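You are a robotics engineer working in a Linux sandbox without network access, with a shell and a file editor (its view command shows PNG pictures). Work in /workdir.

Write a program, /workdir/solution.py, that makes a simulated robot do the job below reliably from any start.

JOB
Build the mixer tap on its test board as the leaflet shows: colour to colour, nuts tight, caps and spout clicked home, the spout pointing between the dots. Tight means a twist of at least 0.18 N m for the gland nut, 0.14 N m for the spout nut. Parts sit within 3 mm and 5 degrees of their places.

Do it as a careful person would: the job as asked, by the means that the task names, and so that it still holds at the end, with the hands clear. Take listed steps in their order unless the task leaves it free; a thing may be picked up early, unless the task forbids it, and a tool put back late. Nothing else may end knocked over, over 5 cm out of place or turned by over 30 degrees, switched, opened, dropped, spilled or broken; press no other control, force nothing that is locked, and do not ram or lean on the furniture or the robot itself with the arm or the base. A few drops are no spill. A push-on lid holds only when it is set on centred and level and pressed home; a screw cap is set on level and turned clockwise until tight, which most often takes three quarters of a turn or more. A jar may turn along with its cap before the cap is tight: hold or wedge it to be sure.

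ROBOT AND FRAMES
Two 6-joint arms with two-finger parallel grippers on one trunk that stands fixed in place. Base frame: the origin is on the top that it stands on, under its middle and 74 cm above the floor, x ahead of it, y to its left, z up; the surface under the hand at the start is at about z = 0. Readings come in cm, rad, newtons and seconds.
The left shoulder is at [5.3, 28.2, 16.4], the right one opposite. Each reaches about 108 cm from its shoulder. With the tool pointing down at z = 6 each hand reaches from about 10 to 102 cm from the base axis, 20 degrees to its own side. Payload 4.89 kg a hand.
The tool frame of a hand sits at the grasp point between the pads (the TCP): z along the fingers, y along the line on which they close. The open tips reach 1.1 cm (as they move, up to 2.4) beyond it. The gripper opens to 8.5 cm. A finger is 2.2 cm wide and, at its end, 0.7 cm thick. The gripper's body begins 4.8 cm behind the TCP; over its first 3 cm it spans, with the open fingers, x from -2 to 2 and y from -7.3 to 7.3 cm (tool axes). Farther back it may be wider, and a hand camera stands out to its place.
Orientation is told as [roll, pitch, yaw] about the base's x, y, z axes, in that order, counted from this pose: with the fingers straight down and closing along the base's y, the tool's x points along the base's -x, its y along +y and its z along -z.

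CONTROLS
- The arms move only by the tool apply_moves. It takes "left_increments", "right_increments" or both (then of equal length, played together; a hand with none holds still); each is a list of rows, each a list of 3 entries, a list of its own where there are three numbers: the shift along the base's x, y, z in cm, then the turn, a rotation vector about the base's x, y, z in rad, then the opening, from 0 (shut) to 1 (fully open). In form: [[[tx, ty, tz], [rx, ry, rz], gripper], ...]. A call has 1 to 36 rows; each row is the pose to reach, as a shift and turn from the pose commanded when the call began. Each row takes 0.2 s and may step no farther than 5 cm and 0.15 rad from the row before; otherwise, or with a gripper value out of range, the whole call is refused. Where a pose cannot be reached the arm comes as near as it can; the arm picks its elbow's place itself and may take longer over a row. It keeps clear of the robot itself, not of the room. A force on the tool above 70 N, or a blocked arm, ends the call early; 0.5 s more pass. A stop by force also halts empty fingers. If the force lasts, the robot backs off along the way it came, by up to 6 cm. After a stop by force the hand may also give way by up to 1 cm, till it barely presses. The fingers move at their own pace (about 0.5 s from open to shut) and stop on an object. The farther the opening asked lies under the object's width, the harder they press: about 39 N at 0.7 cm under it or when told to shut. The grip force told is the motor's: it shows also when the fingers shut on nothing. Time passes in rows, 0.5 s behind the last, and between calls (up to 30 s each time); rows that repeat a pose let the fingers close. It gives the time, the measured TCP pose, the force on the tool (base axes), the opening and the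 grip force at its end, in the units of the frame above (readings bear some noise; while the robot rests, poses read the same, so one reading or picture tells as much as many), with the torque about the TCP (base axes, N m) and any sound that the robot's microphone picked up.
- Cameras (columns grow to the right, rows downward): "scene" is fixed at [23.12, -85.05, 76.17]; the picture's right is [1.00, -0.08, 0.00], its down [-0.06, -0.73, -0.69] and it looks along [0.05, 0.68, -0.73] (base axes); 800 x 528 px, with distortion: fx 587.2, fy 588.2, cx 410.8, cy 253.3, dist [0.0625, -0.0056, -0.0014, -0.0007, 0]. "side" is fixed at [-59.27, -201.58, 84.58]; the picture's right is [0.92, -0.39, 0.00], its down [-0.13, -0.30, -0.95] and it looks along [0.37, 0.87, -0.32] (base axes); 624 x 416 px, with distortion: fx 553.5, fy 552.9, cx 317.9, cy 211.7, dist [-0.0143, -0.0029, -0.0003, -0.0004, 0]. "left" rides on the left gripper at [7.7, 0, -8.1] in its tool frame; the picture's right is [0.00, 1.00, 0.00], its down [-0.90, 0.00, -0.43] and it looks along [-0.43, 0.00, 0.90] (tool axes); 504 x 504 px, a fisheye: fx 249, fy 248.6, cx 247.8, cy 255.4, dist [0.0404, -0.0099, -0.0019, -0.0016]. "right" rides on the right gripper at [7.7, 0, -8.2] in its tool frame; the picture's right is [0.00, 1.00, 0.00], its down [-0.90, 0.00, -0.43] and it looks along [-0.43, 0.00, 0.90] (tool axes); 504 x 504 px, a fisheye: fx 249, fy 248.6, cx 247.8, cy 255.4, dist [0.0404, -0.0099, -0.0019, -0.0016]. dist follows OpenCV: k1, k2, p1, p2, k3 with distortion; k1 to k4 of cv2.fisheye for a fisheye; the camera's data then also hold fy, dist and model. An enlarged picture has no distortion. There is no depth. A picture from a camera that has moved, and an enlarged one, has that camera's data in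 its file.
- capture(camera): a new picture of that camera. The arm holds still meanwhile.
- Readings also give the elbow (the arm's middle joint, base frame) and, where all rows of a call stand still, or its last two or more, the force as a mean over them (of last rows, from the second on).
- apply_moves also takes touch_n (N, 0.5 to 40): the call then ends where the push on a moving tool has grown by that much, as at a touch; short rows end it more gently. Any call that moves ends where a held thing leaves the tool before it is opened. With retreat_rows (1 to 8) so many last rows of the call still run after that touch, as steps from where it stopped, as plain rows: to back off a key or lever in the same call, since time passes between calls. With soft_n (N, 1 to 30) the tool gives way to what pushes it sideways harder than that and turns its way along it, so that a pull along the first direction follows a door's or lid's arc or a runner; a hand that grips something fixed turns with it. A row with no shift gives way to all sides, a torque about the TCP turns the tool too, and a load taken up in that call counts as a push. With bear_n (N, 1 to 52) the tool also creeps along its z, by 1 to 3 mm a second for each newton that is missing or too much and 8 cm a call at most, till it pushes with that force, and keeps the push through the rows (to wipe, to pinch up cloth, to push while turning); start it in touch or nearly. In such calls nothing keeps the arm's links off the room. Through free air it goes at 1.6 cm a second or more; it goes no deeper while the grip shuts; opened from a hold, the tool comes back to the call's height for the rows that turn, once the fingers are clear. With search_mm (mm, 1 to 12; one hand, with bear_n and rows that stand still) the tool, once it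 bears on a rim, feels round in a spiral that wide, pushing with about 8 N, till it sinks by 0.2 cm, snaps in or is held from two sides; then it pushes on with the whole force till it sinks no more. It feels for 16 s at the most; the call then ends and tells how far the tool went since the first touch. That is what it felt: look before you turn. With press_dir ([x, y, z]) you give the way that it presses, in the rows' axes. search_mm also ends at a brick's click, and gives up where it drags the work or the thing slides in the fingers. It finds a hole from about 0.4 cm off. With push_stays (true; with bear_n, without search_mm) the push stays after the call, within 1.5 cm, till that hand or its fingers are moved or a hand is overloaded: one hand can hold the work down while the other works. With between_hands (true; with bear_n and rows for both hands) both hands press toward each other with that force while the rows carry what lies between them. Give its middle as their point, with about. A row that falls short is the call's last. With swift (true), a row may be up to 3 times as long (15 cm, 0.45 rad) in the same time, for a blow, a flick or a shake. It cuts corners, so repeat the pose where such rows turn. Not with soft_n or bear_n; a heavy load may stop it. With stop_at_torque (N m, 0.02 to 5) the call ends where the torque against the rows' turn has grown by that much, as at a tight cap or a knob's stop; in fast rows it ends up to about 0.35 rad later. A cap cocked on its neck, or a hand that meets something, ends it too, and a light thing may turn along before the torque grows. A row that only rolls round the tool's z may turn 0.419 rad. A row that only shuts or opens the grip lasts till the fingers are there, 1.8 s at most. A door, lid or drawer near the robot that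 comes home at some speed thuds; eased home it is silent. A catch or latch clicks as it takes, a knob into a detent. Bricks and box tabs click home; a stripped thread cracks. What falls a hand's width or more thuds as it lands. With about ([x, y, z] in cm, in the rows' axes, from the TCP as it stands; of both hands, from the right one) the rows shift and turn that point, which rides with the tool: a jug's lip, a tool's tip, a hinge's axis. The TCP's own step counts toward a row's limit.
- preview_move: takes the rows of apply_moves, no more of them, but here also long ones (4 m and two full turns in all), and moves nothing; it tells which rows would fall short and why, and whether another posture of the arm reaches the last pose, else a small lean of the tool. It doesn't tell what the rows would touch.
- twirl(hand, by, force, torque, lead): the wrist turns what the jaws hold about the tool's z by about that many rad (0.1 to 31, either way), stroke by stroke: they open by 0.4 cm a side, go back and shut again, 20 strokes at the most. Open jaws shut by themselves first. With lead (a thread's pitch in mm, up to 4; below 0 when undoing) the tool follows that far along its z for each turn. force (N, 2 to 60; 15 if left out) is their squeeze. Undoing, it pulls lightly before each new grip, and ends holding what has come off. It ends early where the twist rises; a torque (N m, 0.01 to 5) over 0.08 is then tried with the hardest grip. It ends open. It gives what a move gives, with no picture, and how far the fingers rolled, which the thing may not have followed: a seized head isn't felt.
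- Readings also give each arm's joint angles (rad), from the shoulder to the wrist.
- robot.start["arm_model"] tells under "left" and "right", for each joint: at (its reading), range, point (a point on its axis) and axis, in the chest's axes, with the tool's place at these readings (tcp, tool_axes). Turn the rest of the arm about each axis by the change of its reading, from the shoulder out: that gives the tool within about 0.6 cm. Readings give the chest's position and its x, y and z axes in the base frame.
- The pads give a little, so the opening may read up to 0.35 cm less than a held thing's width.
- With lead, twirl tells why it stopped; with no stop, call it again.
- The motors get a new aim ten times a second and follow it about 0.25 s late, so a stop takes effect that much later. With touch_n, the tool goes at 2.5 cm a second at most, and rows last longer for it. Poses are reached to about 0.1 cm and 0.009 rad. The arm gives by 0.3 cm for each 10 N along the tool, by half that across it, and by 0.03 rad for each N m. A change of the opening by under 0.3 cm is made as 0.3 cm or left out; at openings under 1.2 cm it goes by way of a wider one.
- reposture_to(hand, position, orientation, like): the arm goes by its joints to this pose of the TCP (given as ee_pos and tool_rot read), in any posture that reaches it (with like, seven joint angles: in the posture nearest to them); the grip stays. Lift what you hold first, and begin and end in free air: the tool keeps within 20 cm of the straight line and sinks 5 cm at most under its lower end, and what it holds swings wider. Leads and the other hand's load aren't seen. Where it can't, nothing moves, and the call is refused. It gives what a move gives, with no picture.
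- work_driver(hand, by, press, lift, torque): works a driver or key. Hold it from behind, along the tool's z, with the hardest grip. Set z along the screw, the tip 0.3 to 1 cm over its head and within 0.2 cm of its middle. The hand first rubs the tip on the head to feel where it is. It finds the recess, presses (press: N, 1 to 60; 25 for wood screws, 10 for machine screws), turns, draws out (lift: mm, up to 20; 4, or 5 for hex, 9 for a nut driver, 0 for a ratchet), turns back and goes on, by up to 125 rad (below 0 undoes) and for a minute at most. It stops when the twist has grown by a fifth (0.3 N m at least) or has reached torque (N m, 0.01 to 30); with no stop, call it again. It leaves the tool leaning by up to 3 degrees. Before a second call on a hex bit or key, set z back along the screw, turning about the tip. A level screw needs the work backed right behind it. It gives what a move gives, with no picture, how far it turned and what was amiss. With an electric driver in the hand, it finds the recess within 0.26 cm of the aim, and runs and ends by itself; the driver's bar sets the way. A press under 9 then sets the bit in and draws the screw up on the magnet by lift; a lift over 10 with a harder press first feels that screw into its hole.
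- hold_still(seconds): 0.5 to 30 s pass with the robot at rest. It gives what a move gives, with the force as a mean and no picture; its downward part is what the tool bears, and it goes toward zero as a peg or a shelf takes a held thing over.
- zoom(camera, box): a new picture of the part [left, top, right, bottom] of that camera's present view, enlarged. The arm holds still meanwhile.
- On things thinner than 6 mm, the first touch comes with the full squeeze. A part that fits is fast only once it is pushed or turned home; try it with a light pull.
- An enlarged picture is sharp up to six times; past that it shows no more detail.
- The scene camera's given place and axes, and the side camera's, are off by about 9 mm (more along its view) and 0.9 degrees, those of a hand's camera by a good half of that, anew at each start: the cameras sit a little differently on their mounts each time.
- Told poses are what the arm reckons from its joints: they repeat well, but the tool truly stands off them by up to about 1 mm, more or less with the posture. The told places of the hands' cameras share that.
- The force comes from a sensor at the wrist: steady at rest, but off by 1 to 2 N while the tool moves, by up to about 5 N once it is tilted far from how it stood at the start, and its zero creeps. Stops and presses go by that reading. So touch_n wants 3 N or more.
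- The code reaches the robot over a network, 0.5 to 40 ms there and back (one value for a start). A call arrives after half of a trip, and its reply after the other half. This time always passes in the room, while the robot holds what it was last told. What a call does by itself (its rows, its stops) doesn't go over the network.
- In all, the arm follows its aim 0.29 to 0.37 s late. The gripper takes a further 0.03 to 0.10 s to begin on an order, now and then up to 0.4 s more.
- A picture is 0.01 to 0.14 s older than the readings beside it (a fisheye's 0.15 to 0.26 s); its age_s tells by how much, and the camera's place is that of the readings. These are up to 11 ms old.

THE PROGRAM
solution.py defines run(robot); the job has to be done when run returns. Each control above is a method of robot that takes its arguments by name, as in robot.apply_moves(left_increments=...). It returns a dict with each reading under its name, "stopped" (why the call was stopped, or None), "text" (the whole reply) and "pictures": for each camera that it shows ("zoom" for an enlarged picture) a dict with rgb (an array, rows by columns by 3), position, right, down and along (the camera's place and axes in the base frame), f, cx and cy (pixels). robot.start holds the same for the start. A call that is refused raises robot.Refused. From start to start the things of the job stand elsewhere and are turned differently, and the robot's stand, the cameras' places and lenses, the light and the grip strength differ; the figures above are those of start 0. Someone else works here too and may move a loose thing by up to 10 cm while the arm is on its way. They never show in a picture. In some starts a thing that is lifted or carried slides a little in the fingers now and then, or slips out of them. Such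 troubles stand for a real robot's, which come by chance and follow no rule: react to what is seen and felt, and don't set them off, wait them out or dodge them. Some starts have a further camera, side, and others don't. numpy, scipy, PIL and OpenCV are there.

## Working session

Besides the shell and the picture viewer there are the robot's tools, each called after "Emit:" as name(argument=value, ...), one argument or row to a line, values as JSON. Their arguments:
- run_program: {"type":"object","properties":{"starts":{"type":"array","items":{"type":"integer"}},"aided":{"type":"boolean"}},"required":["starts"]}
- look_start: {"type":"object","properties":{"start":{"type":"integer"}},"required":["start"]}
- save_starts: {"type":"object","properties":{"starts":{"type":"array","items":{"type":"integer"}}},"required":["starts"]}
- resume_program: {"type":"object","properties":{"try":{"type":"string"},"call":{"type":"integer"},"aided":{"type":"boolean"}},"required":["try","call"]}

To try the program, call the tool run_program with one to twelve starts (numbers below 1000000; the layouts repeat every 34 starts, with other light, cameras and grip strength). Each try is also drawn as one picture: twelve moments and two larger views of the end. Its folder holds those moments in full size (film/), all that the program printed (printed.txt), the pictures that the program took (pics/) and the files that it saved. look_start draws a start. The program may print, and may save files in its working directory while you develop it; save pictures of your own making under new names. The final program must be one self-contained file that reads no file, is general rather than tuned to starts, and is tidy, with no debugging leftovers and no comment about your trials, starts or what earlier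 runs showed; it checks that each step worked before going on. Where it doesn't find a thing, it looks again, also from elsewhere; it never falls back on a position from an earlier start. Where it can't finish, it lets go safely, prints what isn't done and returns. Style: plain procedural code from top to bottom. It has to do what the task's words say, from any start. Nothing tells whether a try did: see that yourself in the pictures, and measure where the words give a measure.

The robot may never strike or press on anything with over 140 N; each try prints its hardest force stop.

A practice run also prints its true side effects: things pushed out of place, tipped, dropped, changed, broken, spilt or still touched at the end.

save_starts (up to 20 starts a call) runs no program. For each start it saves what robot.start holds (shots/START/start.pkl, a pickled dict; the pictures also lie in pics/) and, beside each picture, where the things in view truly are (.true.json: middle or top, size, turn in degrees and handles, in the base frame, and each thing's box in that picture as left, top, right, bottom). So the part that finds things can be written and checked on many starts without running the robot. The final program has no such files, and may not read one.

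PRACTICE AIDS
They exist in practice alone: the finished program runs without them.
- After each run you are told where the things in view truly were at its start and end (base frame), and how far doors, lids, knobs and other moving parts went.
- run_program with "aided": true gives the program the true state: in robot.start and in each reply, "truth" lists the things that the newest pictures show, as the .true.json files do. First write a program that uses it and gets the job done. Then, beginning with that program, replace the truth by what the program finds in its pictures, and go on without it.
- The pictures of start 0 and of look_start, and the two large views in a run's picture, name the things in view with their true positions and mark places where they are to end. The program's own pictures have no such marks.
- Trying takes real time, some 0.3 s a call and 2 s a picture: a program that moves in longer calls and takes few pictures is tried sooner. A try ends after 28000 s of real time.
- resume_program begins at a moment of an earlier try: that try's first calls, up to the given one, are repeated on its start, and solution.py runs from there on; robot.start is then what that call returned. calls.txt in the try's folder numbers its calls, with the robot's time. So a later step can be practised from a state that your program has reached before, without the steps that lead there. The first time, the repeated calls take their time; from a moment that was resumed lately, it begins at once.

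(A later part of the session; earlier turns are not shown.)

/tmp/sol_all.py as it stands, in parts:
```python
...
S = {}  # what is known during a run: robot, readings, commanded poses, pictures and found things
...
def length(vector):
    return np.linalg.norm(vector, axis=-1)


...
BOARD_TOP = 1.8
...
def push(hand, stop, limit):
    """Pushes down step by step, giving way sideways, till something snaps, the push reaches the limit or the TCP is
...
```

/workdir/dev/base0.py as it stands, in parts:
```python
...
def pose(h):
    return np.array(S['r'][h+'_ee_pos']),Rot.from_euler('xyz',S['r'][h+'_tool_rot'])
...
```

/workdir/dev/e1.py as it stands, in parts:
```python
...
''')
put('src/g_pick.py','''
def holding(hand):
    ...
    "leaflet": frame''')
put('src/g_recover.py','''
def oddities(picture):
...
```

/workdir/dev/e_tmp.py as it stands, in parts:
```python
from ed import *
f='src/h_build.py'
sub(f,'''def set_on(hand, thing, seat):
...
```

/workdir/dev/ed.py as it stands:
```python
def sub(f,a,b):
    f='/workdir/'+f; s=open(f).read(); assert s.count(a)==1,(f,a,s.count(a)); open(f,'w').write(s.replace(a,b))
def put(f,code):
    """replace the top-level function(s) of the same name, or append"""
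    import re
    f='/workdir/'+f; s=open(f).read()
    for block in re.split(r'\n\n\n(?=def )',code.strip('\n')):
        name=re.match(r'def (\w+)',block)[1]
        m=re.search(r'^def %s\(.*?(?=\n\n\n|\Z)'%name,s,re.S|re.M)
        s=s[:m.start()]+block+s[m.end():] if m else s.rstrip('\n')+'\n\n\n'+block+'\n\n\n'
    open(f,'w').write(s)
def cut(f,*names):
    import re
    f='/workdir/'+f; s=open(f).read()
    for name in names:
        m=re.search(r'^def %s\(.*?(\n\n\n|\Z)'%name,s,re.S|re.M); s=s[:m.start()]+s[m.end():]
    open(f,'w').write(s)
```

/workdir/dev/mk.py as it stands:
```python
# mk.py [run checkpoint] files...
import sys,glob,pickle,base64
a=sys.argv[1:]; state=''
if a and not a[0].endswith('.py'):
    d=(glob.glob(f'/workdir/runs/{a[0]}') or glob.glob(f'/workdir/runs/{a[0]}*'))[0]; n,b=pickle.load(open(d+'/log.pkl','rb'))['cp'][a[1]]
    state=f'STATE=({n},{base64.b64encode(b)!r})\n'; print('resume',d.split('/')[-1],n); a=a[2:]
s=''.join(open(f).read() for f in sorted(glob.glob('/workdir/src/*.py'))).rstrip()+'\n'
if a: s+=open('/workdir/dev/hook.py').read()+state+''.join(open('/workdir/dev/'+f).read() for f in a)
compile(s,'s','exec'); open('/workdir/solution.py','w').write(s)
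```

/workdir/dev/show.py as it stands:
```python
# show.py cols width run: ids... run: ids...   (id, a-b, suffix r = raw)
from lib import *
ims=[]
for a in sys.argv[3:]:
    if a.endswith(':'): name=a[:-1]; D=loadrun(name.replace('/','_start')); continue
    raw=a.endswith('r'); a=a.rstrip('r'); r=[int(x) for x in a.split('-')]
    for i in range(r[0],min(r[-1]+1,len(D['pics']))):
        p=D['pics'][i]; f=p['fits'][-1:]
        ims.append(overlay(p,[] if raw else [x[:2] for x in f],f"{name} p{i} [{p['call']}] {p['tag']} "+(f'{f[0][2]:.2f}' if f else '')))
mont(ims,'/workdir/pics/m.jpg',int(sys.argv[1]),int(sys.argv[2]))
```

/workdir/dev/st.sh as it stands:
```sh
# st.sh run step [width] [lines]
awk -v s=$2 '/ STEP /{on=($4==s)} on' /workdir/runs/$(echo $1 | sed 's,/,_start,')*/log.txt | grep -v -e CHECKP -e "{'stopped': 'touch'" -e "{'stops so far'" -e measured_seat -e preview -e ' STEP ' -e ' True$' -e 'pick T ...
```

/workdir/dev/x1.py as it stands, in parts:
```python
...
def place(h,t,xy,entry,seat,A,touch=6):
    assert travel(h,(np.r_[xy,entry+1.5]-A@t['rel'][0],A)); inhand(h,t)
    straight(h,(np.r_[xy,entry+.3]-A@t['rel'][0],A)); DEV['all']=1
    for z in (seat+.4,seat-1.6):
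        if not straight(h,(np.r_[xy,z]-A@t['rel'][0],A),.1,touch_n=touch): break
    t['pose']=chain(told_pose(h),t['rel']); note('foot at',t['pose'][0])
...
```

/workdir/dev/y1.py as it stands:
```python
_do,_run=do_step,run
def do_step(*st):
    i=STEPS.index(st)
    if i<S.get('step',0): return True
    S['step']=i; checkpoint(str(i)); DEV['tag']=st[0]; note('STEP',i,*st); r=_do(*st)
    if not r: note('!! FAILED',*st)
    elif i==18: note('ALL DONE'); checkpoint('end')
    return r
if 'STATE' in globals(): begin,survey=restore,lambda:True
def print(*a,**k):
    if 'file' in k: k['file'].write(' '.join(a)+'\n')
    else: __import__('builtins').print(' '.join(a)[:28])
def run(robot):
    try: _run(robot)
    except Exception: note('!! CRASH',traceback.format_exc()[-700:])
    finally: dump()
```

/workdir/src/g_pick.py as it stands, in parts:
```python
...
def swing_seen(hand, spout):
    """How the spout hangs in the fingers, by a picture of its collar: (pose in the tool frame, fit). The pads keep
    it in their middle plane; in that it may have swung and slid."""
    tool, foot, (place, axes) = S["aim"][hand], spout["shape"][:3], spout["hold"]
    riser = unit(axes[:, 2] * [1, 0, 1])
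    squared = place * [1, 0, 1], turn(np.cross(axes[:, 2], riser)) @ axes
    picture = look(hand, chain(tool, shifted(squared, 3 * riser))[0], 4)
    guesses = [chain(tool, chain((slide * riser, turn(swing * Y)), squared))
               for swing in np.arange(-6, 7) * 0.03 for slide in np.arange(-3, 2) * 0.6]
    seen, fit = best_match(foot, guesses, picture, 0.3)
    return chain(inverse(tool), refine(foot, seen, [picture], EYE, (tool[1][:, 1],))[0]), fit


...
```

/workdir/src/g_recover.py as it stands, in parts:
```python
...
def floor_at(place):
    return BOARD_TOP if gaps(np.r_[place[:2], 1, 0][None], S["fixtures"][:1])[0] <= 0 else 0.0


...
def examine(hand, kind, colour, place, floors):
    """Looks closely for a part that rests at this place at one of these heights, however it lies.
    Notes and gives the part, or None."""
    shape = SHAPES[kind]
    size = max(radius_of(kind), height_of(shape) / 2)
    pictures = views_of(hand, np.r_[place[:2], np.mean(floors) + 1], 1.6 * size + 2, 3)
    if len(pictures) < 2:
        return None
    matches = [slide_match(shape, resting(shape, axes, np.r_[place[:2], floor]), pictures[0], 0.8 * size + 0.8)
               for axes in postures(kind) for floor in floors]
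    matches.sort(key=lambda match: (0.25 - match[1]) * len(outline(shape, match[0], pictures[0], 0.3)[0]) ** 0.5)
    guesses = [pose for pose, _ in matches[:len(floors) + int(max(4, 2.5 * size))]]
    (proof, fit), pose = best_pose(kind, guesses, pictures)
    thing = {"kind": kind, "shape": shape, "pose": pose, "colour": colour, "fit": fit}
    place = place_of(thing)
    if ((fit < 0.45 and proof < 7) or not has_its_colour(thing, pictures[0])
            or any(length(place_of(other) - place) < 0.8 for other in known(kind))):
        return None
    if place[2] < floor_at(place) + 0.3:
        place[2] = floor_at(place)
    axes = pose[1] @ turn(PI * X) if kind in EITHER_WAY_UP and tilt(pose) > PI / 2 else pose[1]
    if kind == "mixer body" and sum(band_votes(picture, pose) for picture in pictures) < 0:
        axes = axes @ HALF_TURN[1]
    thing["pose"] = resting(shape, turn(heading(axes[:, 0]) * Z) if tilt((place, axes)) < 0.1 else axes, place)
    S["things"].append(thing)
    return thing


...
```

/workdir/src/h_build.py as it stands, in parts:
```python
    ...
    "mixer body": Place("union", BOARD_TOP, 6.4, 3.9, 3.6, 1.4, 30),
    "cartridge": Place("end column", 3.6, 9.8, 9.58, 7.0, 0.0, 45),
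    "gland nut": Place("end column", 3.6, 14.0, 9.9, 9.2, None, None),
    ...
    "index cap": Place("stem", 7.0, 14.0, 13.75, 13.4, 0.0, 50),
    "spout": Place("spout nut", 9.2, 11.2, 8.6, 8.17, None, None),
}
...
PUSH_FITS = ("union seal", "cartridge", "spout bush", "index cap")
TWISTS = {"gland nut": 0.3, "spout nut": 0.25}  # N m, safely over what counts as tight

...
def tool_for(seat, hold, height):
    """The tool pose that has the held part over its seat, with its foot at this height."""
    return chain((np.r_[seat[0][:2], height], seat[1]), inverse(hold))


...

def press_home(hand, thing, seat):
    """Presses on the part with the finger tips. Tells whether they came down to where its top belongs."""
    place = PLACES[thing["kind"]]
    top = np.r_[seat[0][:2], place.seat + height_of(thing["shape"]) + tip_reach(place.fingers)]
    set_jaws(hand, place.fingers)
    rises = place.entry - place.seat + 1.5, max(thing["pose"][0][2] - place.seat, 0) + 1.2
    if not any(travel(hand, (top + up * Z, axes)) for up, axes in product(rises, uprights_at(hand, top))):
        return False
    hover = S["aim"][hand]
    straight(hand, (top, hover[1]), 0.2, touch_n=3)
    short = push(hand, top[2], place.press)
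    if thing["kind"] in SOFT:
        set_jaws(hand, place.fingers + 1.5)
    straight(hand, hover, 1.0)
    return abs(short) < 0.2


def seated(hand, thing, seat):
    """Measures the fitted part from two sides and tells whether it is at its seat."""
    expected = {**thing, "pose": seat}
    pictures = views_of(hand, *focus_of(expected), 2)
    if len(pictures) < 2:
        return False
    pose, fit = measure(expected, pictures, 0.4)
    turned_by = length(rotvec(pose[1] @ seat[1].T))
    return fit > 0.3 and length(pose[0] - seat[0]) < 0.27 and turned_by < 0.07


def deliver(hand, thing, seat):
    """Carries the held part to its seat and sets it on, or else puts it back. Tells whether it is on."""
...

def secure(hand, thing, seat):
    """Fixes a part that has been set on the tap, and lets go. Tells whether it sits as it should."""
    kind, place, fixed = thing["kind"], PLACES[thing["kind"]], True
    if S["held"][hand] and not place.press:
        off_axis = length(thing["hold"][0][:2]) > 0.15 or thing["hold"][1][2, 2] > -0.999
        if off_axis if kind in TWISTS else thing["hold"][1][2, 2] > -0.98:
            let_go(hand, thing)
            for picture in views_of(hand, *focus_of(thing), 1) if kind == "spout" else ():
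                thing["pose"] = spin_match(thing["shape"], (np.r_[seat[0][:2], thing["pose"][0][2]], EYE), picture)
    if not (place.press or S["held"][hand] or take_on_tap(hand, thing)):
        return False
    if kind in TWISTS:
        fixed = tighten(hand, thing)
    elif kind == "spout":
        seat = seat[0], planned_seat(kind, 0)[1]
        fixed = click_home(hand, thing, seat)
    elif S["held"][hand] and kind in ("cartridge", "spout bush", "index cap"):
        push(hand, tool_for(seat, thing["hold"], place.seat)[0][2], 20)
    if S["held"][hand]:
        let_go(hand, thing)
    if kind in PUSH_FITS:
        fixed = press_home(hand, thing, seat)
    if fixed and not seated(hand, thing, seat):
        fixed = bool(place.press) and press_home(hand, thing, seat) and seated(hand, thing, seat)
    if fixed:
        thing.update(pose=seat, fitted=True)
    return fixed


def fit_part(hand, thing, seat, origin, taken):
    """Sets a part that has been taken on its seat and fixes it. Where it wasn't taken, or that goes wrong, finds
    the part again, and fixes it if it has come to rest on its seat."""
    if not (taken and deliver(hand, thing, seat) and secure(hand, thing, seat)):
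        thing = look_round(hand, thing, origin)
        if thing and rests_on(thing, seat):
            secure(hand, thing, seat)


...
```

```bash
cd /workdir/dev; sh st.sh 064/68 18 200 60; echo -----; sh st.sh 064/70 17 200 40; grep "passed its" ../runs/064_start70/log.txt | cut -c1-150
```

```text
[970 p186] choose (sspou(36.5,44.8 y-0 0.64) left (0 0 0 0) ([0.00 0.00 0.00] <0.0 0.0 0.0>))
[983 p189] measure (([35.91 44.45 0.30] <-0.4 1.5 0.0>) 0.56)
[989 p189] !! l apply [41.81 28.10 21.34] F [0.40 -1.80 0.10] g 0.00 {'stopped': 'the held thing left the tool', 'heard': 'thud'}
[989 p189]   no travel left ([31.82 0.02 27.71] d<179.9 -1.5 0.0>)
[990 p189] !! l apply [41.81 28.08 21.34] F [0.30 -1.50 1.00] g 1.79 {'heard': 'thud'}
[991 p189] put_back None
[991 p189] !! deliver False
[995 p190] find_spout None
[999 p192] find_spout None
[1003 p194] find_spout None
[1006 p195] find_spout None
[1009 p196] find_spout None
[1013 p198]   no travel left ([23.24 33.39 37.17] d<-77.9 -0.0 -0.0>)
[1016 p199] find_spout None
[1019 p200] find_spout None
[1022 p201] find_spout None
[1031 p204] examine sspou(32.3,-13.6 y132 tilt99 0.60) [36.92 6.41 1.00] 1.80 (18.10 0.60)
[1031 p204] look_round sspou(32.3,-13.6 y132 tilt99 0.60)
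[1031 p204] choose None
[1044 p206] !! l apply [40.05 -6.92 6.92] F [1.20 -3.80 2.50] g 0.00 {'stopped': 'the held thing left the tool'}
[1046 p206] put_back None
[1046 p206] !! deliver False
[1050 p207] find_spout None
[1056 p209]   no travel left ([54.65 -21.66 38.08] d<42.4 0.0 -0.0>)
[1059 p210] examine sspou(32.3,-13.6 y132 tilt100 0.59) [34.48 -11.53 2.80] 1.80 (20.27 0.59)
[1059 p210] look_round sspou(32.3,-13.6 y132 tilt100 0.59)
[1059 p210] choose None
[1071 p212] !! l apply [40.17 -6.79 6.62] F [1.60 -3.00 2.90] g 0.00 {'stopped': 'the held thing left the tool'}
[1073 p212] put_back None
[1073 p212] !! deliver False
[1077 p213] find_spout None
[1083 p215]   no travel left ([54.66 -21.52 38.05] d<42.3 -0.0 0.0>)
[1086 p216] examine sspou(32.4,-13.6 y132 tilt100 0.58) [34.52 -11.35 2.80] 1.80 (20.22 0.58)
[1086 p216] look_round sspou(32.4,-13.6 y132 tilt100 0.58)
[1086 p216] choose None
[1098 p218] !! l apply [40.13 -6.72 6.71] F [1.60 -3.30 2.00] g 0.00 {'stopped': 'the held thing left the tool'}
[1100 p218] put_back None
[1100 p218] !! deliver False
[1104 p219] find_spout None
[1110 p221]   no travel left ([54.70 -21.48 38.07] d<42.7 0.0 0.0>)
[1113 p222] examine sspou(32.4,-13.7 y133 tilt100 0.59) [34.48 -11.46 2.80] 1.80 (20.27 0.59)
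[1113 p222] look_round sspou(32.4,-13.7 y133 tilt100 0.59)
[1113 p222] choose None
[1125 p224] !! l apply [40.08 -6.87 6.75] F [1.40 -2.70 2.00] g 0.00 {'stopped': 'the held thing left the tool'}
[1127 p224] put_back None
[1127 p224] !! deliver False
[1131 p225] find_spout None
[1140 p228] examine sspou(32.5,-13.8 y133 tilt100 0.57) [36.75 6.81 1.00] 1.80 (19.35 0.57)
[1140 p228] look_round sspou(32.5,-13.8 y133 tilt100 0.57)
[1140 p228] choose None
[1152 p230] !! l apply [40.05 -6.59 6.89] F [1.30 -2.90 2.90] g 0.00 {'stopped': 'the held thing left the tool'}
[1154 p230] put_back None
[1154 p230] !! deliver False
[1158 p231] find_spout None
[1164 p233]   no travel left ([54.74 -21.13 38.05] d<43.4 0.0 0.0>)
[1167 p234] examine sspou(32.2,-13.5 y133 tilt101 0.59) [34.42 -11.35 2.80] 1.80 (20.75 0.59)
[1167 p234] look_round sspou(32.2,-13.5 y133 tilt101 0.59)
[1167 p234] choose None
[1179 p236] !! l apply [39.84 -6.32 6.60] F [1.60 -3.00 2.70] g 0.00 {'stopped': 'the held thing left the tool'}
[1181 p236] put_back None
-----
[904 p173] choose (b.icap(40.6,21.9 0.93) right (0.98 0 0 0) ([0.00 0.00 0.00] <75.0 0.0 0.0>))
[914 p176] measure (([40.60 22.03 0.11] <0.0 0.0 0.0>) 0.75)
[921 p177] hold_seen (([-0.00 0.00 2.66] d<56.3 0.0 0.0>) 0.76) nominal ([0.00 0.00 2.66] d<56.2 0.0 0.0>) g 1.87 44.90
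[921 p177] still_held True ([-0.00 0.00 2.66] d<56.3 0.0 0.0>)
[928 p177]  push 16.06 20 -> 0.09 16.15:6 16.14:14 16.14:19 16.12:26 16.15:4
[929 p177]   r apply [26.45 -7.64 16.03] F [0.30 -0.30 0.50] g 3.08 {'heard': 'snap'}
[944 p177]  push 16.88 50 -> 0.21 17.08:7 17.06:14 17.06:20 17.04:24 17.04:33 17.04:36 17.03:44 17.03:49(6) 17.04:56 17.09:4
[945 p177] !! press_home False
[945 p177] !! secure False
[955 p180] examine b.icap(26.5,-7.6 0.81) [26.47 -7.61 13.48] 13.62 (15.29 0.81)
[955 p180] look_round b.icap(26.5,-7.6 0.81)
[969 p180]  push 16.88 50 -> 0.21 17.09:6 17.07:14 17.07:19 17.06:27 17.05:32 17.05:37 17.04:44 17.04:49 17.05:57 17.09:4
[970 p180] !! press_home False
[970 p180] !! secure False
[972 p180] choose (b.icap(26.5,-7.6 0.81) right (1.57 0 0 0) ([0.00 0.00 0.00] <90.0 0.0 0.0>))
[981 p181] choose (b.icap(26.5,-7.6 0.81) left (4.52 0 0 0) ([0.00 0.00 0.00] <180.0 0.0 0.0>))
[988 p182] choose (b.icap(26.5,-7.6 0.81) left (5.11 0 0 0) ([0.00 0.00 0.00] <150.0 0.0 0.0>))
[992 p183] choose (b.icap(26.5,-7.6 0.81) left (1.37 0 0 0) ([0.00 0.00 0.00] <0.0 0.0 0.0>))
[996 p184] choose (b.icap(26.5,-7.6 0.81) left (3.93 0 0 0) ([0.00 0.00 0.00] <-135.0 0.0 0.0>))
[1005 p185] choose (b.icap(26.5,-7.6 0.81) right (0.39 0 0 0) ([0.00 0.00 0.00] <150.0 0.0 0.0>))
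[1011 p186] choose (b.icap(26.5,-7.6 0.81) right (4.52 0 0 0) ([0.00 0.00 0.00] <-75.0 0.0 0.0>))
[1015 p187] choose (b.icap(26.5,-7.6 0.81) right (5.11 0 0 0) ([0.00 0.00 0.00] <-120.0 0.0 0.0>))
[1019 p188] choose (b.icap(26.5,-7.6 0.81) right (2.16 0 0 0) ([0.00 0.00 0.00] <60.0 0.0 0.0>))
[1027 p189] choose (b.icap(26.5,-7.6 0.81) left (5.69 0 0 0) ([0.00 0.00 0.00] <120.0 0.0 0.0>))
[1034 p190] choose (b.icap(26.5,-7.6 0.81) left (0.79 0 0 0) ([0.00 0.00 0.00] <45.0 0.0 0.0>))
[1038 p191] choose (b.icap(26.5,-7.6 0.81) left (0.00 0 0 0) ([0.00 0.00 0.00] <90.0 0.0 0.0>))
[1042 p192] choose (b.icap(26.5,-7.6 0.81) left (3.34 0 0 0) ([0.00 0.00 0.00] <-105.0 0.0 0.0>))
[1045 p193] !! FAILED index cap -1 blue
[498 p111] !! l apply [26.57 -7.50 16.38] F [-0.80 0.10 0.80] g 0.00 {'stopped': 'the force on the tool passed its limit at 70 N (the readings are fro
```

```bash
cd /workdir/dev; grep "^\[499 " ../runs/064_start70/log.txt | cut -c1-200; grep "^\[10[34][0-9] " ../runs/064_start68/log.txt | cut -c1-170; python show.py 3 520 064/68: 201-206
```

```text
[499 p111]  push 16.38 45 -> -0.01 16.36:6 16.35:12 16.35:18 16.34:23 16.34:28 16.34:33 16.38:1 16.37:1
[1031 p204] examine sspou(32.3,-13.6 y132 tilt99 0.60) [36.92 6.41 1.00] 1.80 (18.10 0.60)
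[1031 p204] look_round sspou(32.3,-13.6 y132 tilt99 0.60)
[1031 p204] choose None
[1036 p205] measured_seat ([31.46 0.02 8.17] <179.9 0.0 0.0>) 0.86
[1044 p206] !! l apply [40.05 -6.92 6.92] F [1.20 -3.80 2.50] g 0.00 {'stopped': 'the held thing left the tool'}
[1044 p206] lift True
[1044 p206] take_as_it_lies True
[1046 p206] put_back None
[1046 p206] !! deliver False
```

View /workdir/pics/m.jpg

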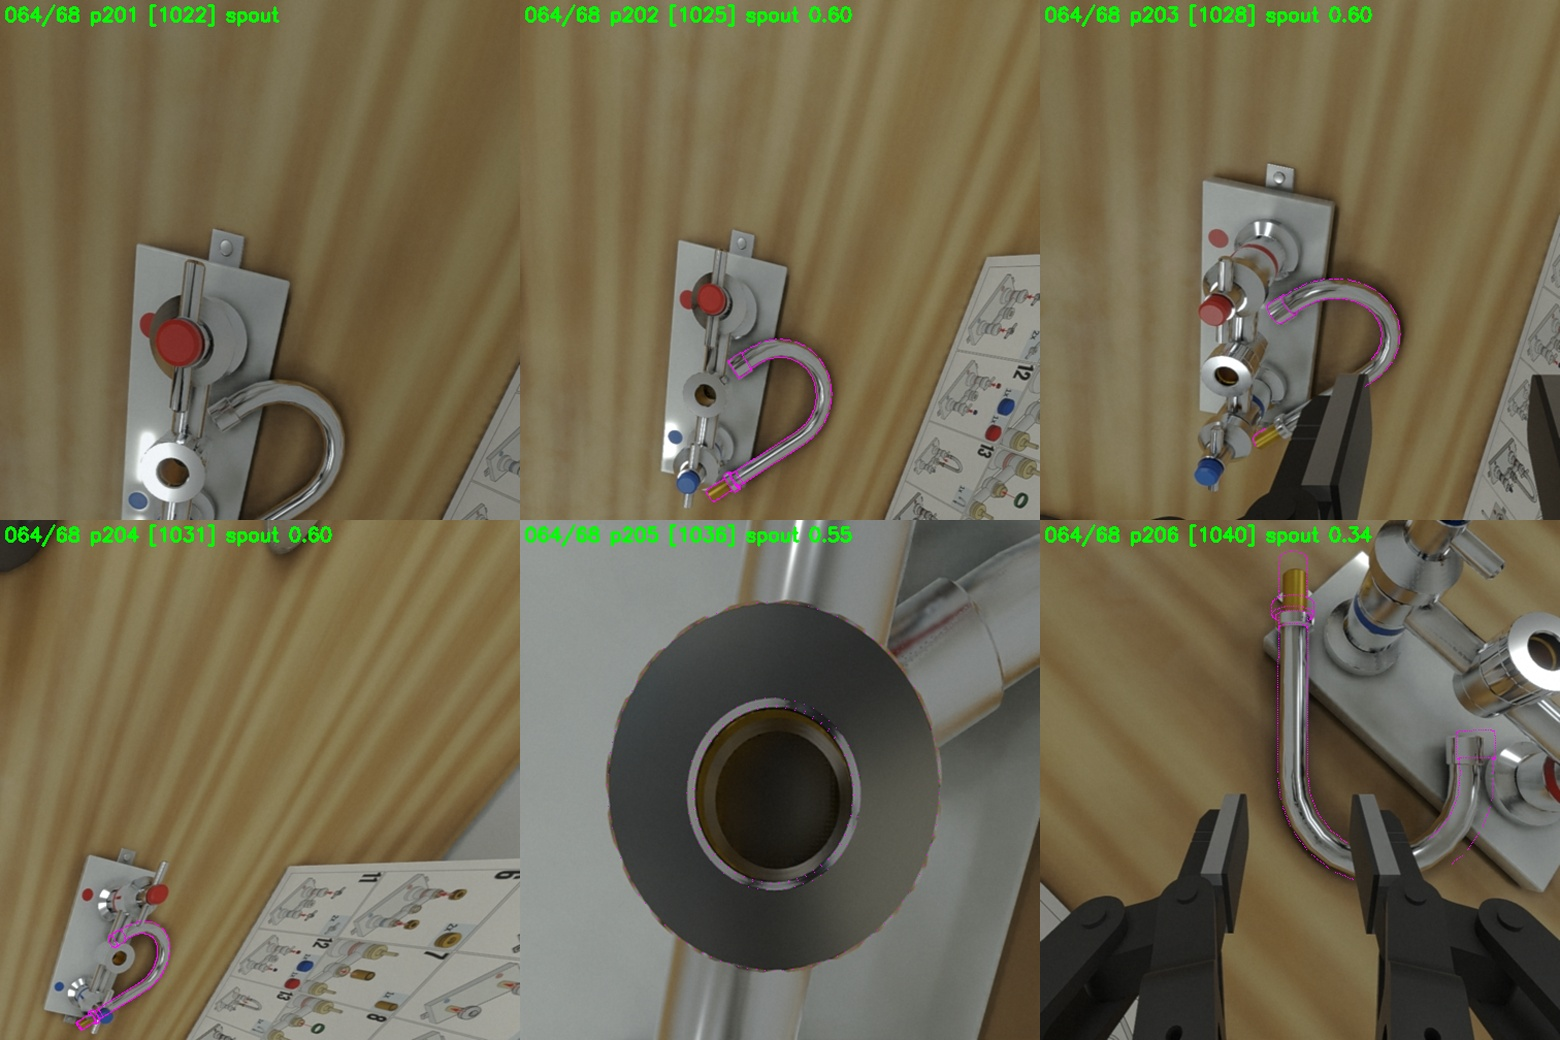

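```bash
cd /workdir/dev; python - <<'E'
from ed import *
sub('src/g_recover.py','''    if place[2] < floor_at(place) + 0.3:
        place[2] = floor_at(place)
''','''    floor = floor_at(place) if place[2] > BOARD_TOP - 0.6 else 0.0
    if place[2] < floor + 0.3:
        place[2] = floor
''')
sub('src/h_build.py','9.58, 7.0, 0.0, 45)','9.58, 7.0, 0.0, 32)')
sub('src/h_build.py','''    elif S["held"][hand] and kind in ("cartridge", "spout bush", "index cap"):
        push(hand, tool_for(seat, thing["hold"], place.seat)[0][2], 20)
''','''    elif S["held"][hand] and kind in FIRST_PUSHES:
        push(hand, tool_for(seat, thing["hold"], place.seat)[0][2], FIRST_PUSHES[kind])
''')
sub('src/h_build.py','''TWISTS = {''','''FIRST_PUSHES = {"cartridge": 20, "spout bush": 20, "index cap": 3}  # N, while the part is still held
TWISTS = {''')
sub('src/h_build.py','def press_home(hand, thing, seat):','def press_home(hand, thing, seat, slack):')
sub('src/h_build.py','return abs(short) < 0.2\n','return abs(short) < slack\n')
sub('src/h_build.py','def seated(hand, thing, seat):','def seated(hand, thing, seat, slack):')
sub('src/h_build.py','length(pose[0] - seat[0]) < 0.27 and','length(pose[0] - seat[0]) < slack + 0.07 and')
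sub('src/h_build.py','''def secure(hand, thing, seat):
    """Fixes a part that has been set on the tap, and lets go. Tells whether it sits as it should."""''','''def secure(hand, thing, seat, slack):
    """Fixes a part that has been set on the tap, and lets go. Tells whether it sits within slack of its seat."""''')
sub('src/h_build.py','''        fixed = press_home(hand, thing, seat)
    if fixed and not seated(hand, thing, seat):
        fixed = bool(place.press) and press_home(hand, thing, seat) and seated(hand, thing, seat)''','''        fixed = press_home(hand, thing, seat, slack)
    if fixed and not seated(hand, thing, seat, slack):
        fixed = bool(place.press) and press_home(hand, thing, seat, slack) and seated(hand, thing, seat, slack)''')
sub('src/h_build.py','deliver(hand, thing, seat) and secure(hand, thing, seat)):','deliver(hand, thing, seat) and secure(hand, thing, seat, 0.2)):')
sub('src/h_build.py','''            secure(hand, thing, seat)
''','''            secure(hand, thing, seat, 0.3)
''')
E
python mk.py 064_start68 18 y1.py; for s in 69 71 72 73 74 76 77 121 67 166; do echo "== $s"; awk '/ STEP /{s=$4} /!!/{print "s" s, $0}' ../runs/064_start$s/log.txt | grep -v -e "deliver False" -e "secure False" | cut -c1-140 | head -8; done
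```

```text
resume 064_start68 964
== 69
s3 [259 p75] !! r apply [43.64 -3.36 2.55] F [0.20 0.00 -0.60] g 2.24 {'stopped': 'the held thing left the tool'}
s4 [325 p83] !! set_on False
s15 [779 p149] !! l apply [38.85 13.09 10.75] F [-0.10 -0.40 0.20] g 1.12 {'stopped': 'the held thing left the tool'}
== 71
s3 [262 p77] !! still_held False ([0.00 0.00 2.52] d<33.8 0.0 0.0>)
s3 [315 p88] !! still_held False ([0.00 0.00 2.52] d<133.1 0.0 0.0>)
s9 [656 p137] !! r apply [38.16 2.14 12.06] F [0.00 -0.20 0.20] g 1.32 {'stopped': 'the held thing left the tool'}
s13 [888 p174] !! l apply [49.62 44.55 7.18] F [0.00 -0.40 0.80] g 3.48 {'stopped': 'the held thing left the tool'}
== 72
s2 [210 p70] !! l apply [33.00 -14.30 2.53] F [1.00 1.20 -0.10] g 2.23 {'stopped': 'the held thing left the tool'}
== 73
== 74
s0 [158 p60] !! l apply [37.64 -15.85 9.93] F [0.40 -0.60 -0.60] g 4.65 {'stopped': 'the held thing left the tool'}
s1 [222 p73] !! l apply [36.18 -14.78 10.01] F [-0.50 -0.20 -0.20] g 4.56 {'stopped': 'the held thing left the tool'}
s3 [328 p93] !! still_held False ([0.00 0.00 2.52] d<-67.5 0.0 0.0>)
s4 [424 p111] !! r apply [21.04 26.51 9.95] F [-0.70 1.10 0.00] g 2.79 {'stopped': 'the held thing left the tool'}
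s5 [493 p125] !! r apply [39.41 6.20 12.36] F [-1.00 1.10 -0.50] g 0.00 {'stopped': 'the held thing left the tool'}
s5 [519 p131] !! take_as_it_lies False
s14 [994 p203] !! l apply [44.83 -6.16 10.70] F [0.40 -0.20 -0.20] g 1.11 {'stopped': 'the held thing left the tool'}
== 76
s16 [779 p154] !! pick False 0.01
== 77
s2 [234 p71] !! still_held False ([0.06 0.00 4.59] d<-90.0 0.0 0.0>)
s4 [334 p86] !! pick False 0.71
s7 [509 p112] !! pick False 0.00
== 121
s18 [1096 p232] !! set_on False
== 67
s0 [148 p58] !! pick False 0.01
s0 [178 p65] !! l apply [40.94 -36.83 5.04] F [-0.50 0.20 0.10] g 4.56 {'stopped': 'the held thing left the tool'}
s3 [324 p90] !! r apply [35.23 -38.97 2.53] F [-0.10 0.20 0.10] g 2.23 {'stopped': 'the held thing left the tool'}
s5 [421 p103] !! l apply [28.48 -16.88 17.93] F [-0.50 0.30 -0.10] g 0.00 {'stopped': 'the held thing left the tool', 'heard': 'thud'}
s5 [519 p121] !! r apply [43.49 -14.93 12.41] F [0.00 -0.70 0.50] g 0.00 {'stopped': 'the held thing left the tool'}
s8 [731 p152] !! r apply [46.89 26.49 5.22] F [-0.90 -0.80 0.10] g 2.73 {'stopped': 'the held thing left the tool'}
s15 [997 p201] !! r apply [38.04 -5.10 10.70] F [-0.20 -1.70 0.10] g 1.12 {'stopped': 'the held thing left the tool'}
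s18 [1171 p227] !! set_on False
== 166
```

```bash
cd /workdir/dev; sh st.sh 064/121 18 200 12;  sh st.sh 064/67 18 200 12; sh st.sh 064/69 4 200 12; grep -h swing_seen ../runs/064*/log.txt | cut -c1-70
```

```text
[1069 p228] choose (sspou(26.0,44.3 y-1 0.58) right (1.57 -0.60 0 -4.00) ([0.00 0.00 0.00] <0.0 0.0 0.0>))
[1079 p231] measure (([26.03 44.53 0.30] <0.5 1.5 0.0>) 0.52)
[1089 p232] swing_seen (([5.06 -0.01 9.65] d<90.0 0.0 33.2>) 0.58) nominal ([5.21 0.00 10.02] d<90.8 1.2 34.4>) g 1.82 45.20
[1089 p232] still_held True ([5.06 -0.01 9.65] d<90.0 0.0 33.2>)
[1094 p232]  push 19.30 10 -> 0.21 19.47:6 19.46:13 19.51:1
[1096 p232] !! set_on False
[1099 p233] swing_seen (([5.12 -0.02 9.74] d<90.0 0.0 33.4>) 0.62) nominal ([5.06 -0.01 9.65] d<90.0 0.0 33.2>) g 1.82 44.80
[1099 p233] still_held True ([5.12 -0.02 9.74] d<90.0 0.0 33.4>)
[1122 p234]   r apply [21.57 0.06 23.42] F [1.00 -2.80 26.30] g 1.82 {'heard': 'snap'}
[1123 p234]  push 21.18 56 -> 2.24 23.55:4 23.51:12 23.49:16 23.47:21 23.42:26 23.42:-0
[1131 p236] measure (([21.47 0.05 8.17] <179.6 0.0 0.0>) 0.58)
[1131 p236] ALL DONE
[1144 p223] choose (sspou(35.7,49.2 y-0 0.56) left (0 0 0 0) ([0.00 0.00 0.00] <0.0 0.0 0.0>))
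[1156 p226] measure (([36.01 49.42 0.30] <0.5 1.5 0.0>) 0.55)
[1164 p227] swing_seen (([2.90 -0.14 16.71] d<0.0 13.3 0.0>) 0.51) nominal ([0.00 0.00 15.01] d<0.0 1.5 -0.0>) g 1.83 45.00
[1164 p227] still_held True ([2.90 -0.14 16.71] d<0.0 13.3 0.0>)
[1169 p227]  push 25.38 10 -> 2.58 27.96:4 27.95:9 27.96:-1
[1171 p227] !! set_on False
[1174 p228] swing_seen (([3.66 -0.10 16.44] d<0.0 15.7 -0.0>) 0.61) nominal ([2.90 -0.14 16.71] d<0.0 13.3 0.0>) g 1.83 45.60
[1174 p228] still_held True ([3.66 -0.10 16.44] d<0.0 15.7 -0.0>)
[1197 p229]   l apply [31.60 4.95 22.60] F [2.00 2.00 25.20] g 1.83 {'heard': 'snap'}
[1198 p229]  push 21.18 56 -> 1.43 23.27:5 23.25:12 23.24:17 23.23:25 23.20:29 23.17:33 22.60:25 22.61:3
[1206 p231] measure (([31.49 4.96 8.17] <179.6 0.0 0.0>) 0.55)
[1206 p231] ALL DONE
[294 p78] out_of_reach ()
[296 p78] choose (mbody(21.2,56.7 y-21 0.80) left (0 0.30 0 0) ([0.00 0.00 0.00] <0.0 0.0 0.0>))
[310 p82] measure (([21.15 56.48 0.03] <-20.7 0.0 0.0>) 0.77)
[318 p83] hold_seen (([-0.98 -0.00 5.46] d<-0.0 -17.2 -0.0>) 0.66) nominal ([-0.98 -0.00 5.46] d<-0.0 -17.2 -0.0>) g 3.80 40.20
[318 p83] still_held True ([-0.98 -0.00 5.46] d<-0.0 -17.2 -0.0>)
[323 p83]  push 9.25 10 -> 1.20 10.46:0 10.45:7(8) 10.45:-1
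[325 p83] !! set_on False
[328 p84] hold_seen (([-0.98 -0.00 5.46] d<-0.0 -17.2 0.0>) 0.66) nominal ([-0.98 -0.00 5.46] d<-0.0 -17.2 -0.0>) g 3.80 40.70
[328 p84] still_held True ([-0.98 -0.00 5.46] d<-0.0 -17.2 0.0>)
[338 p84]  push 9.25 10 -> 0.03 10.46:1 10.07:-4 9.78:-4 9.54:-4 9.31:-4 9.29:3 9.28:9 9.28:-2
[346 p86] measure (([26.43 20.01 3.62] <-90.0 0.0 0.0>) 0.74)
[1089 p232] swing_seen (([5.06 -0.01 9.65] d<90.0 0.0 33.2>) 0.58) nom
[1099 p233] swing_seen (([5.12 -0.02 9.74] d<90.0 0.0 33.4>) 0.62) nom
[1434 p325] swing_seen (([-0.01 0.01 15.02] d<-0.0 1.0 0.0>) 0.73) nom
[1164 p227] swing_seen (([2.90 -0.14 16.71] d<0.0 13.3 0.0>) 0.51) nom
[1174 p228] swing_seen (([3.66 -0.10 16.44] d<0.0 15.7 -0.0>) 0.61) no
[944 p175] swing_seen (([-0.11 0.00 14.94] d<-0.0 1.5 -0.0>) 0.67) nom
[1153 p217] swing_seen (([-0.13 -0.02 15.02] d<-0.0 1.4 0.0>) 0.76) no
[882 p168] swing_seen (([-0.09 -0.03 14.93] d<0.0 1.3 -0.0>) 0.73) nom
[871 p168] swing_seen (([-0.10 0.04 14.92] d<0.0 1.3 -0.0>) 0.66) nomi
[1188 p235] swing_seen (([-0.12 0.06 14.97] d<0.0 1.6 -0.0>) 0.66) nom
[906 p174] swing_seen (([-0.16 0.04 15.01] d<0.0 1.4 0.0>) 0.71) nomin
[943 p186] swing_seen (([-0.14 0.04 14.96] d<0.0 1.5 -0.0>) 0.70) nomi
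```

Emit:
resume_program(
  try="064_start68",
  call=964,
)

```text
start 68: the program ran to its end; ended at 2360 s after 147 calls; force stops 0; side effects: none; picture: runs/065_start68/film.png
truly, at the start (base frame, cm): mixer body middle [12.0, 17.5, 3.1], turned -33.0 degrees; wall rose middle [17.7, -0.1, 0.8], turned -94.0 degrees; union seal middle [14.7, -34.6, 0.4], turned 26.0 degrees; red cartridge middle [36.6, -35.4, 3.5], turned -131.0 degrees; valve cover middle [53.7, 35.3, 1.0], turned 21.0 degrees; cross lever middle [44.2, -16.9, 0.9], turned -37.0 degrees; wall rose middle [19.1, -14.8, 0.8], turned -113.0 degrees; union seal middle [27.1, -19.1, 0.4], turned 171.0 degrees; blue cartridge middle [20.5, -36.6, 3.5], turned 2.0 degrees; valve cover middle [49.2, 7.5, 1.0], turned -40.0 degrees; cross lever middle [49.5, -30.8, 0.9], turned 83.0 degrees; spout bush middle [40.4, -0.1, 1.6], turned -106.0 degrees; spout ring middle [36.9, -51.5, 0.4], turned 130.0 degrees; gland nut middle [34.9, 14.5, 0.7], turned -84.0 degrees; red index cap middle [47.6, 26.2, 0.6], turned 12.0 degrees; gland nut middle [39.7, 32.3, 0.7], turned 68.0 degrees
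truly, at the end (base frame, cm): mixer body middle [31.5, 0.0, 6.7], turned -90.0 degrees; wall rose middle [31.5, -7.5, 2.6], turned -94.0 degrees; union seal middle [31.5, -7.5, 5.4], turned 131.0 degrees; red cartridge middle [31.5, 7.6, 10.5], turned -72.0 degrees; valve cover middle [31.5, -7.5, 10.5], turned -13.0 degrees; cross lever middle [31.6, 7.6, 12.4], turned 90.0 degrees; wall rose middle [31.5, 7.5, 2.6], turned -128.0 degrees; blue cartridge middle [31.4, -7.5, 10.5], turned 46.0 degrees; valve cover middle [31.6, 7.5, 10.5], turned -54.0 degrees; cross lever middle [31.4, -7.5, 12.4], turned 90.0 degrees; spout bush middle [31.5, 0.0, 9.0], turned -79.0 degrees; spout ring middle [31.5, 0.0, 10.2], turned 178.0 degrees; gland nut middle [31.4, -7.5, 9.9], turned -43.0 degrees; red index cap middle [31.5, 7.6, 14.0], turned 10.0 degrees; gland nut middle [31.5, 7.5, 9.9], turned 8.0 degrees; blue index cap middle [31.4, -7.5, 14.0], turned -104.0 degrees
The tap is built.
```

```bash
cd /workdir/dev; sh st.sh 065/68 18 200 40 | grep -v find_spout; python - <<'E'
from ed import *
sub('src/h_build.py','9.2, 11.2, 8.6, 8.17','9.2, 11.2, 8.9, 8.17')
sub('src/g_pick.py','np.arange(-6, 7) * 0.03 for slide in np.arange(-3, 2)','np.arange(-10, 11) * 0.03 for slide in np.arange(-4, 2)')
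E
```

```text
[970 p-1] choose (sspou(36.5,44.8 y-0 0.64) left (0 0 0 0) ([0.00 0.00 0.00] <0.0 0.0 0.0>))
[983 p2] measure (([35.92 44.45 0.30] <-0.4 1.5 0.0>) 0.56)
[989 p2] !! l apply [41.88 27.97 21.33] F [0.50 -1.70 1.00] g 0.00 {'stopped': 'the held thing left the tool', 'heard': 'thud'}
[989 p2]   no travel left ([31.82 0.02 27.71] d<179.9 -1.5 0.0>)
[991 p2] put_back None
[991 p2] !! deliver False
[1013 p11]   no travel left ([23.15 33.25 37.16] d<-78.5 0.0 0.0>)
[1031 p17] examine sspou(32.8,-13.2 y135 tilt99 0.60) [36.95 7.12 1.00] 0.00 (18.21 0.60)
[1031 p17] look_round sspou(32.8,-13.2 y135 tilt99 0.60)
[1031 p17] choose None
[1044 p19] !! l apply [41.85 -4.63 6.09] F [1.30 -3.30 2.10] g 0.00 {'stopped': 'the held thing left the tool'}
[1046 p19] put_back None
[1046 p19] !! deliver False
[1059 p23] examine sspou(33.1,-12.5 y134 tilt100 0.57) [33.01 2.96 2.80] 0.00 (19.71 0.57)
[1059 p23] look_round sspou(33.1,-12.5 y134 tilt100 0.57)
[1059 p23] choose None
[1075 p26] swing_seen (([8.13 0.04 5.96] d<-90.0 0.0 -60.1>) 0.57) nominal ([8.14 -0.00 6.01] d<-90.0 0.0 -60.0>) g 1.85 48.20
[1075 p26] still_held True ([8.13 0.04 5.96] d<-90.0 0.0 -60.1>)
[1097 p27]   l apply [31.49 0.01 23.28] F [1.30 0.30 21.30] g 1.85 {'heard': 'snap'}
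[1098 p27]  push 21.18 56 -> 2.08 23.36:7 23.34:12 23.31:18 23.28:21 23.26:5
[1106 p29] measure (([31.43 0.04 8.17] <179.6 0.0 0.0>) 0.56)
[1106 p29] ALL DONE
```

View /workdir/runs/065_start68/film.png

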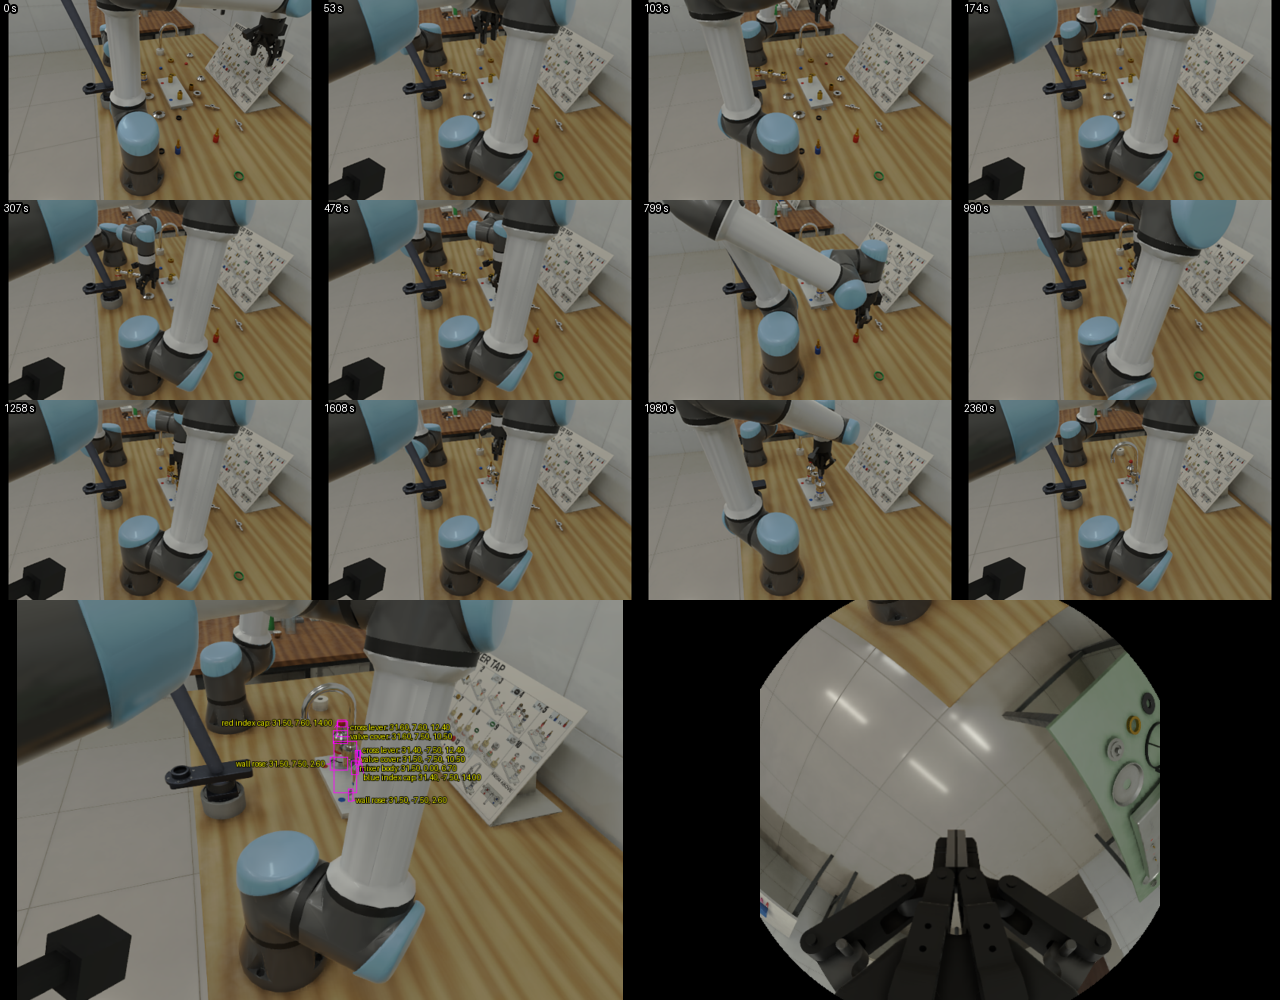

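```bash
cd /workdir && python dev/mk.py && wc -l solution.py && awk 'length>120' solution.py | head && grep -n -i "truth\|imwrite\|open(\|pickle\|debug\|DEV" solution.py | head -20; python -m pyflakes solution.py 2>&1 | head
```

```text
2019 solution.py
python3.13: No module named pyflakes
```

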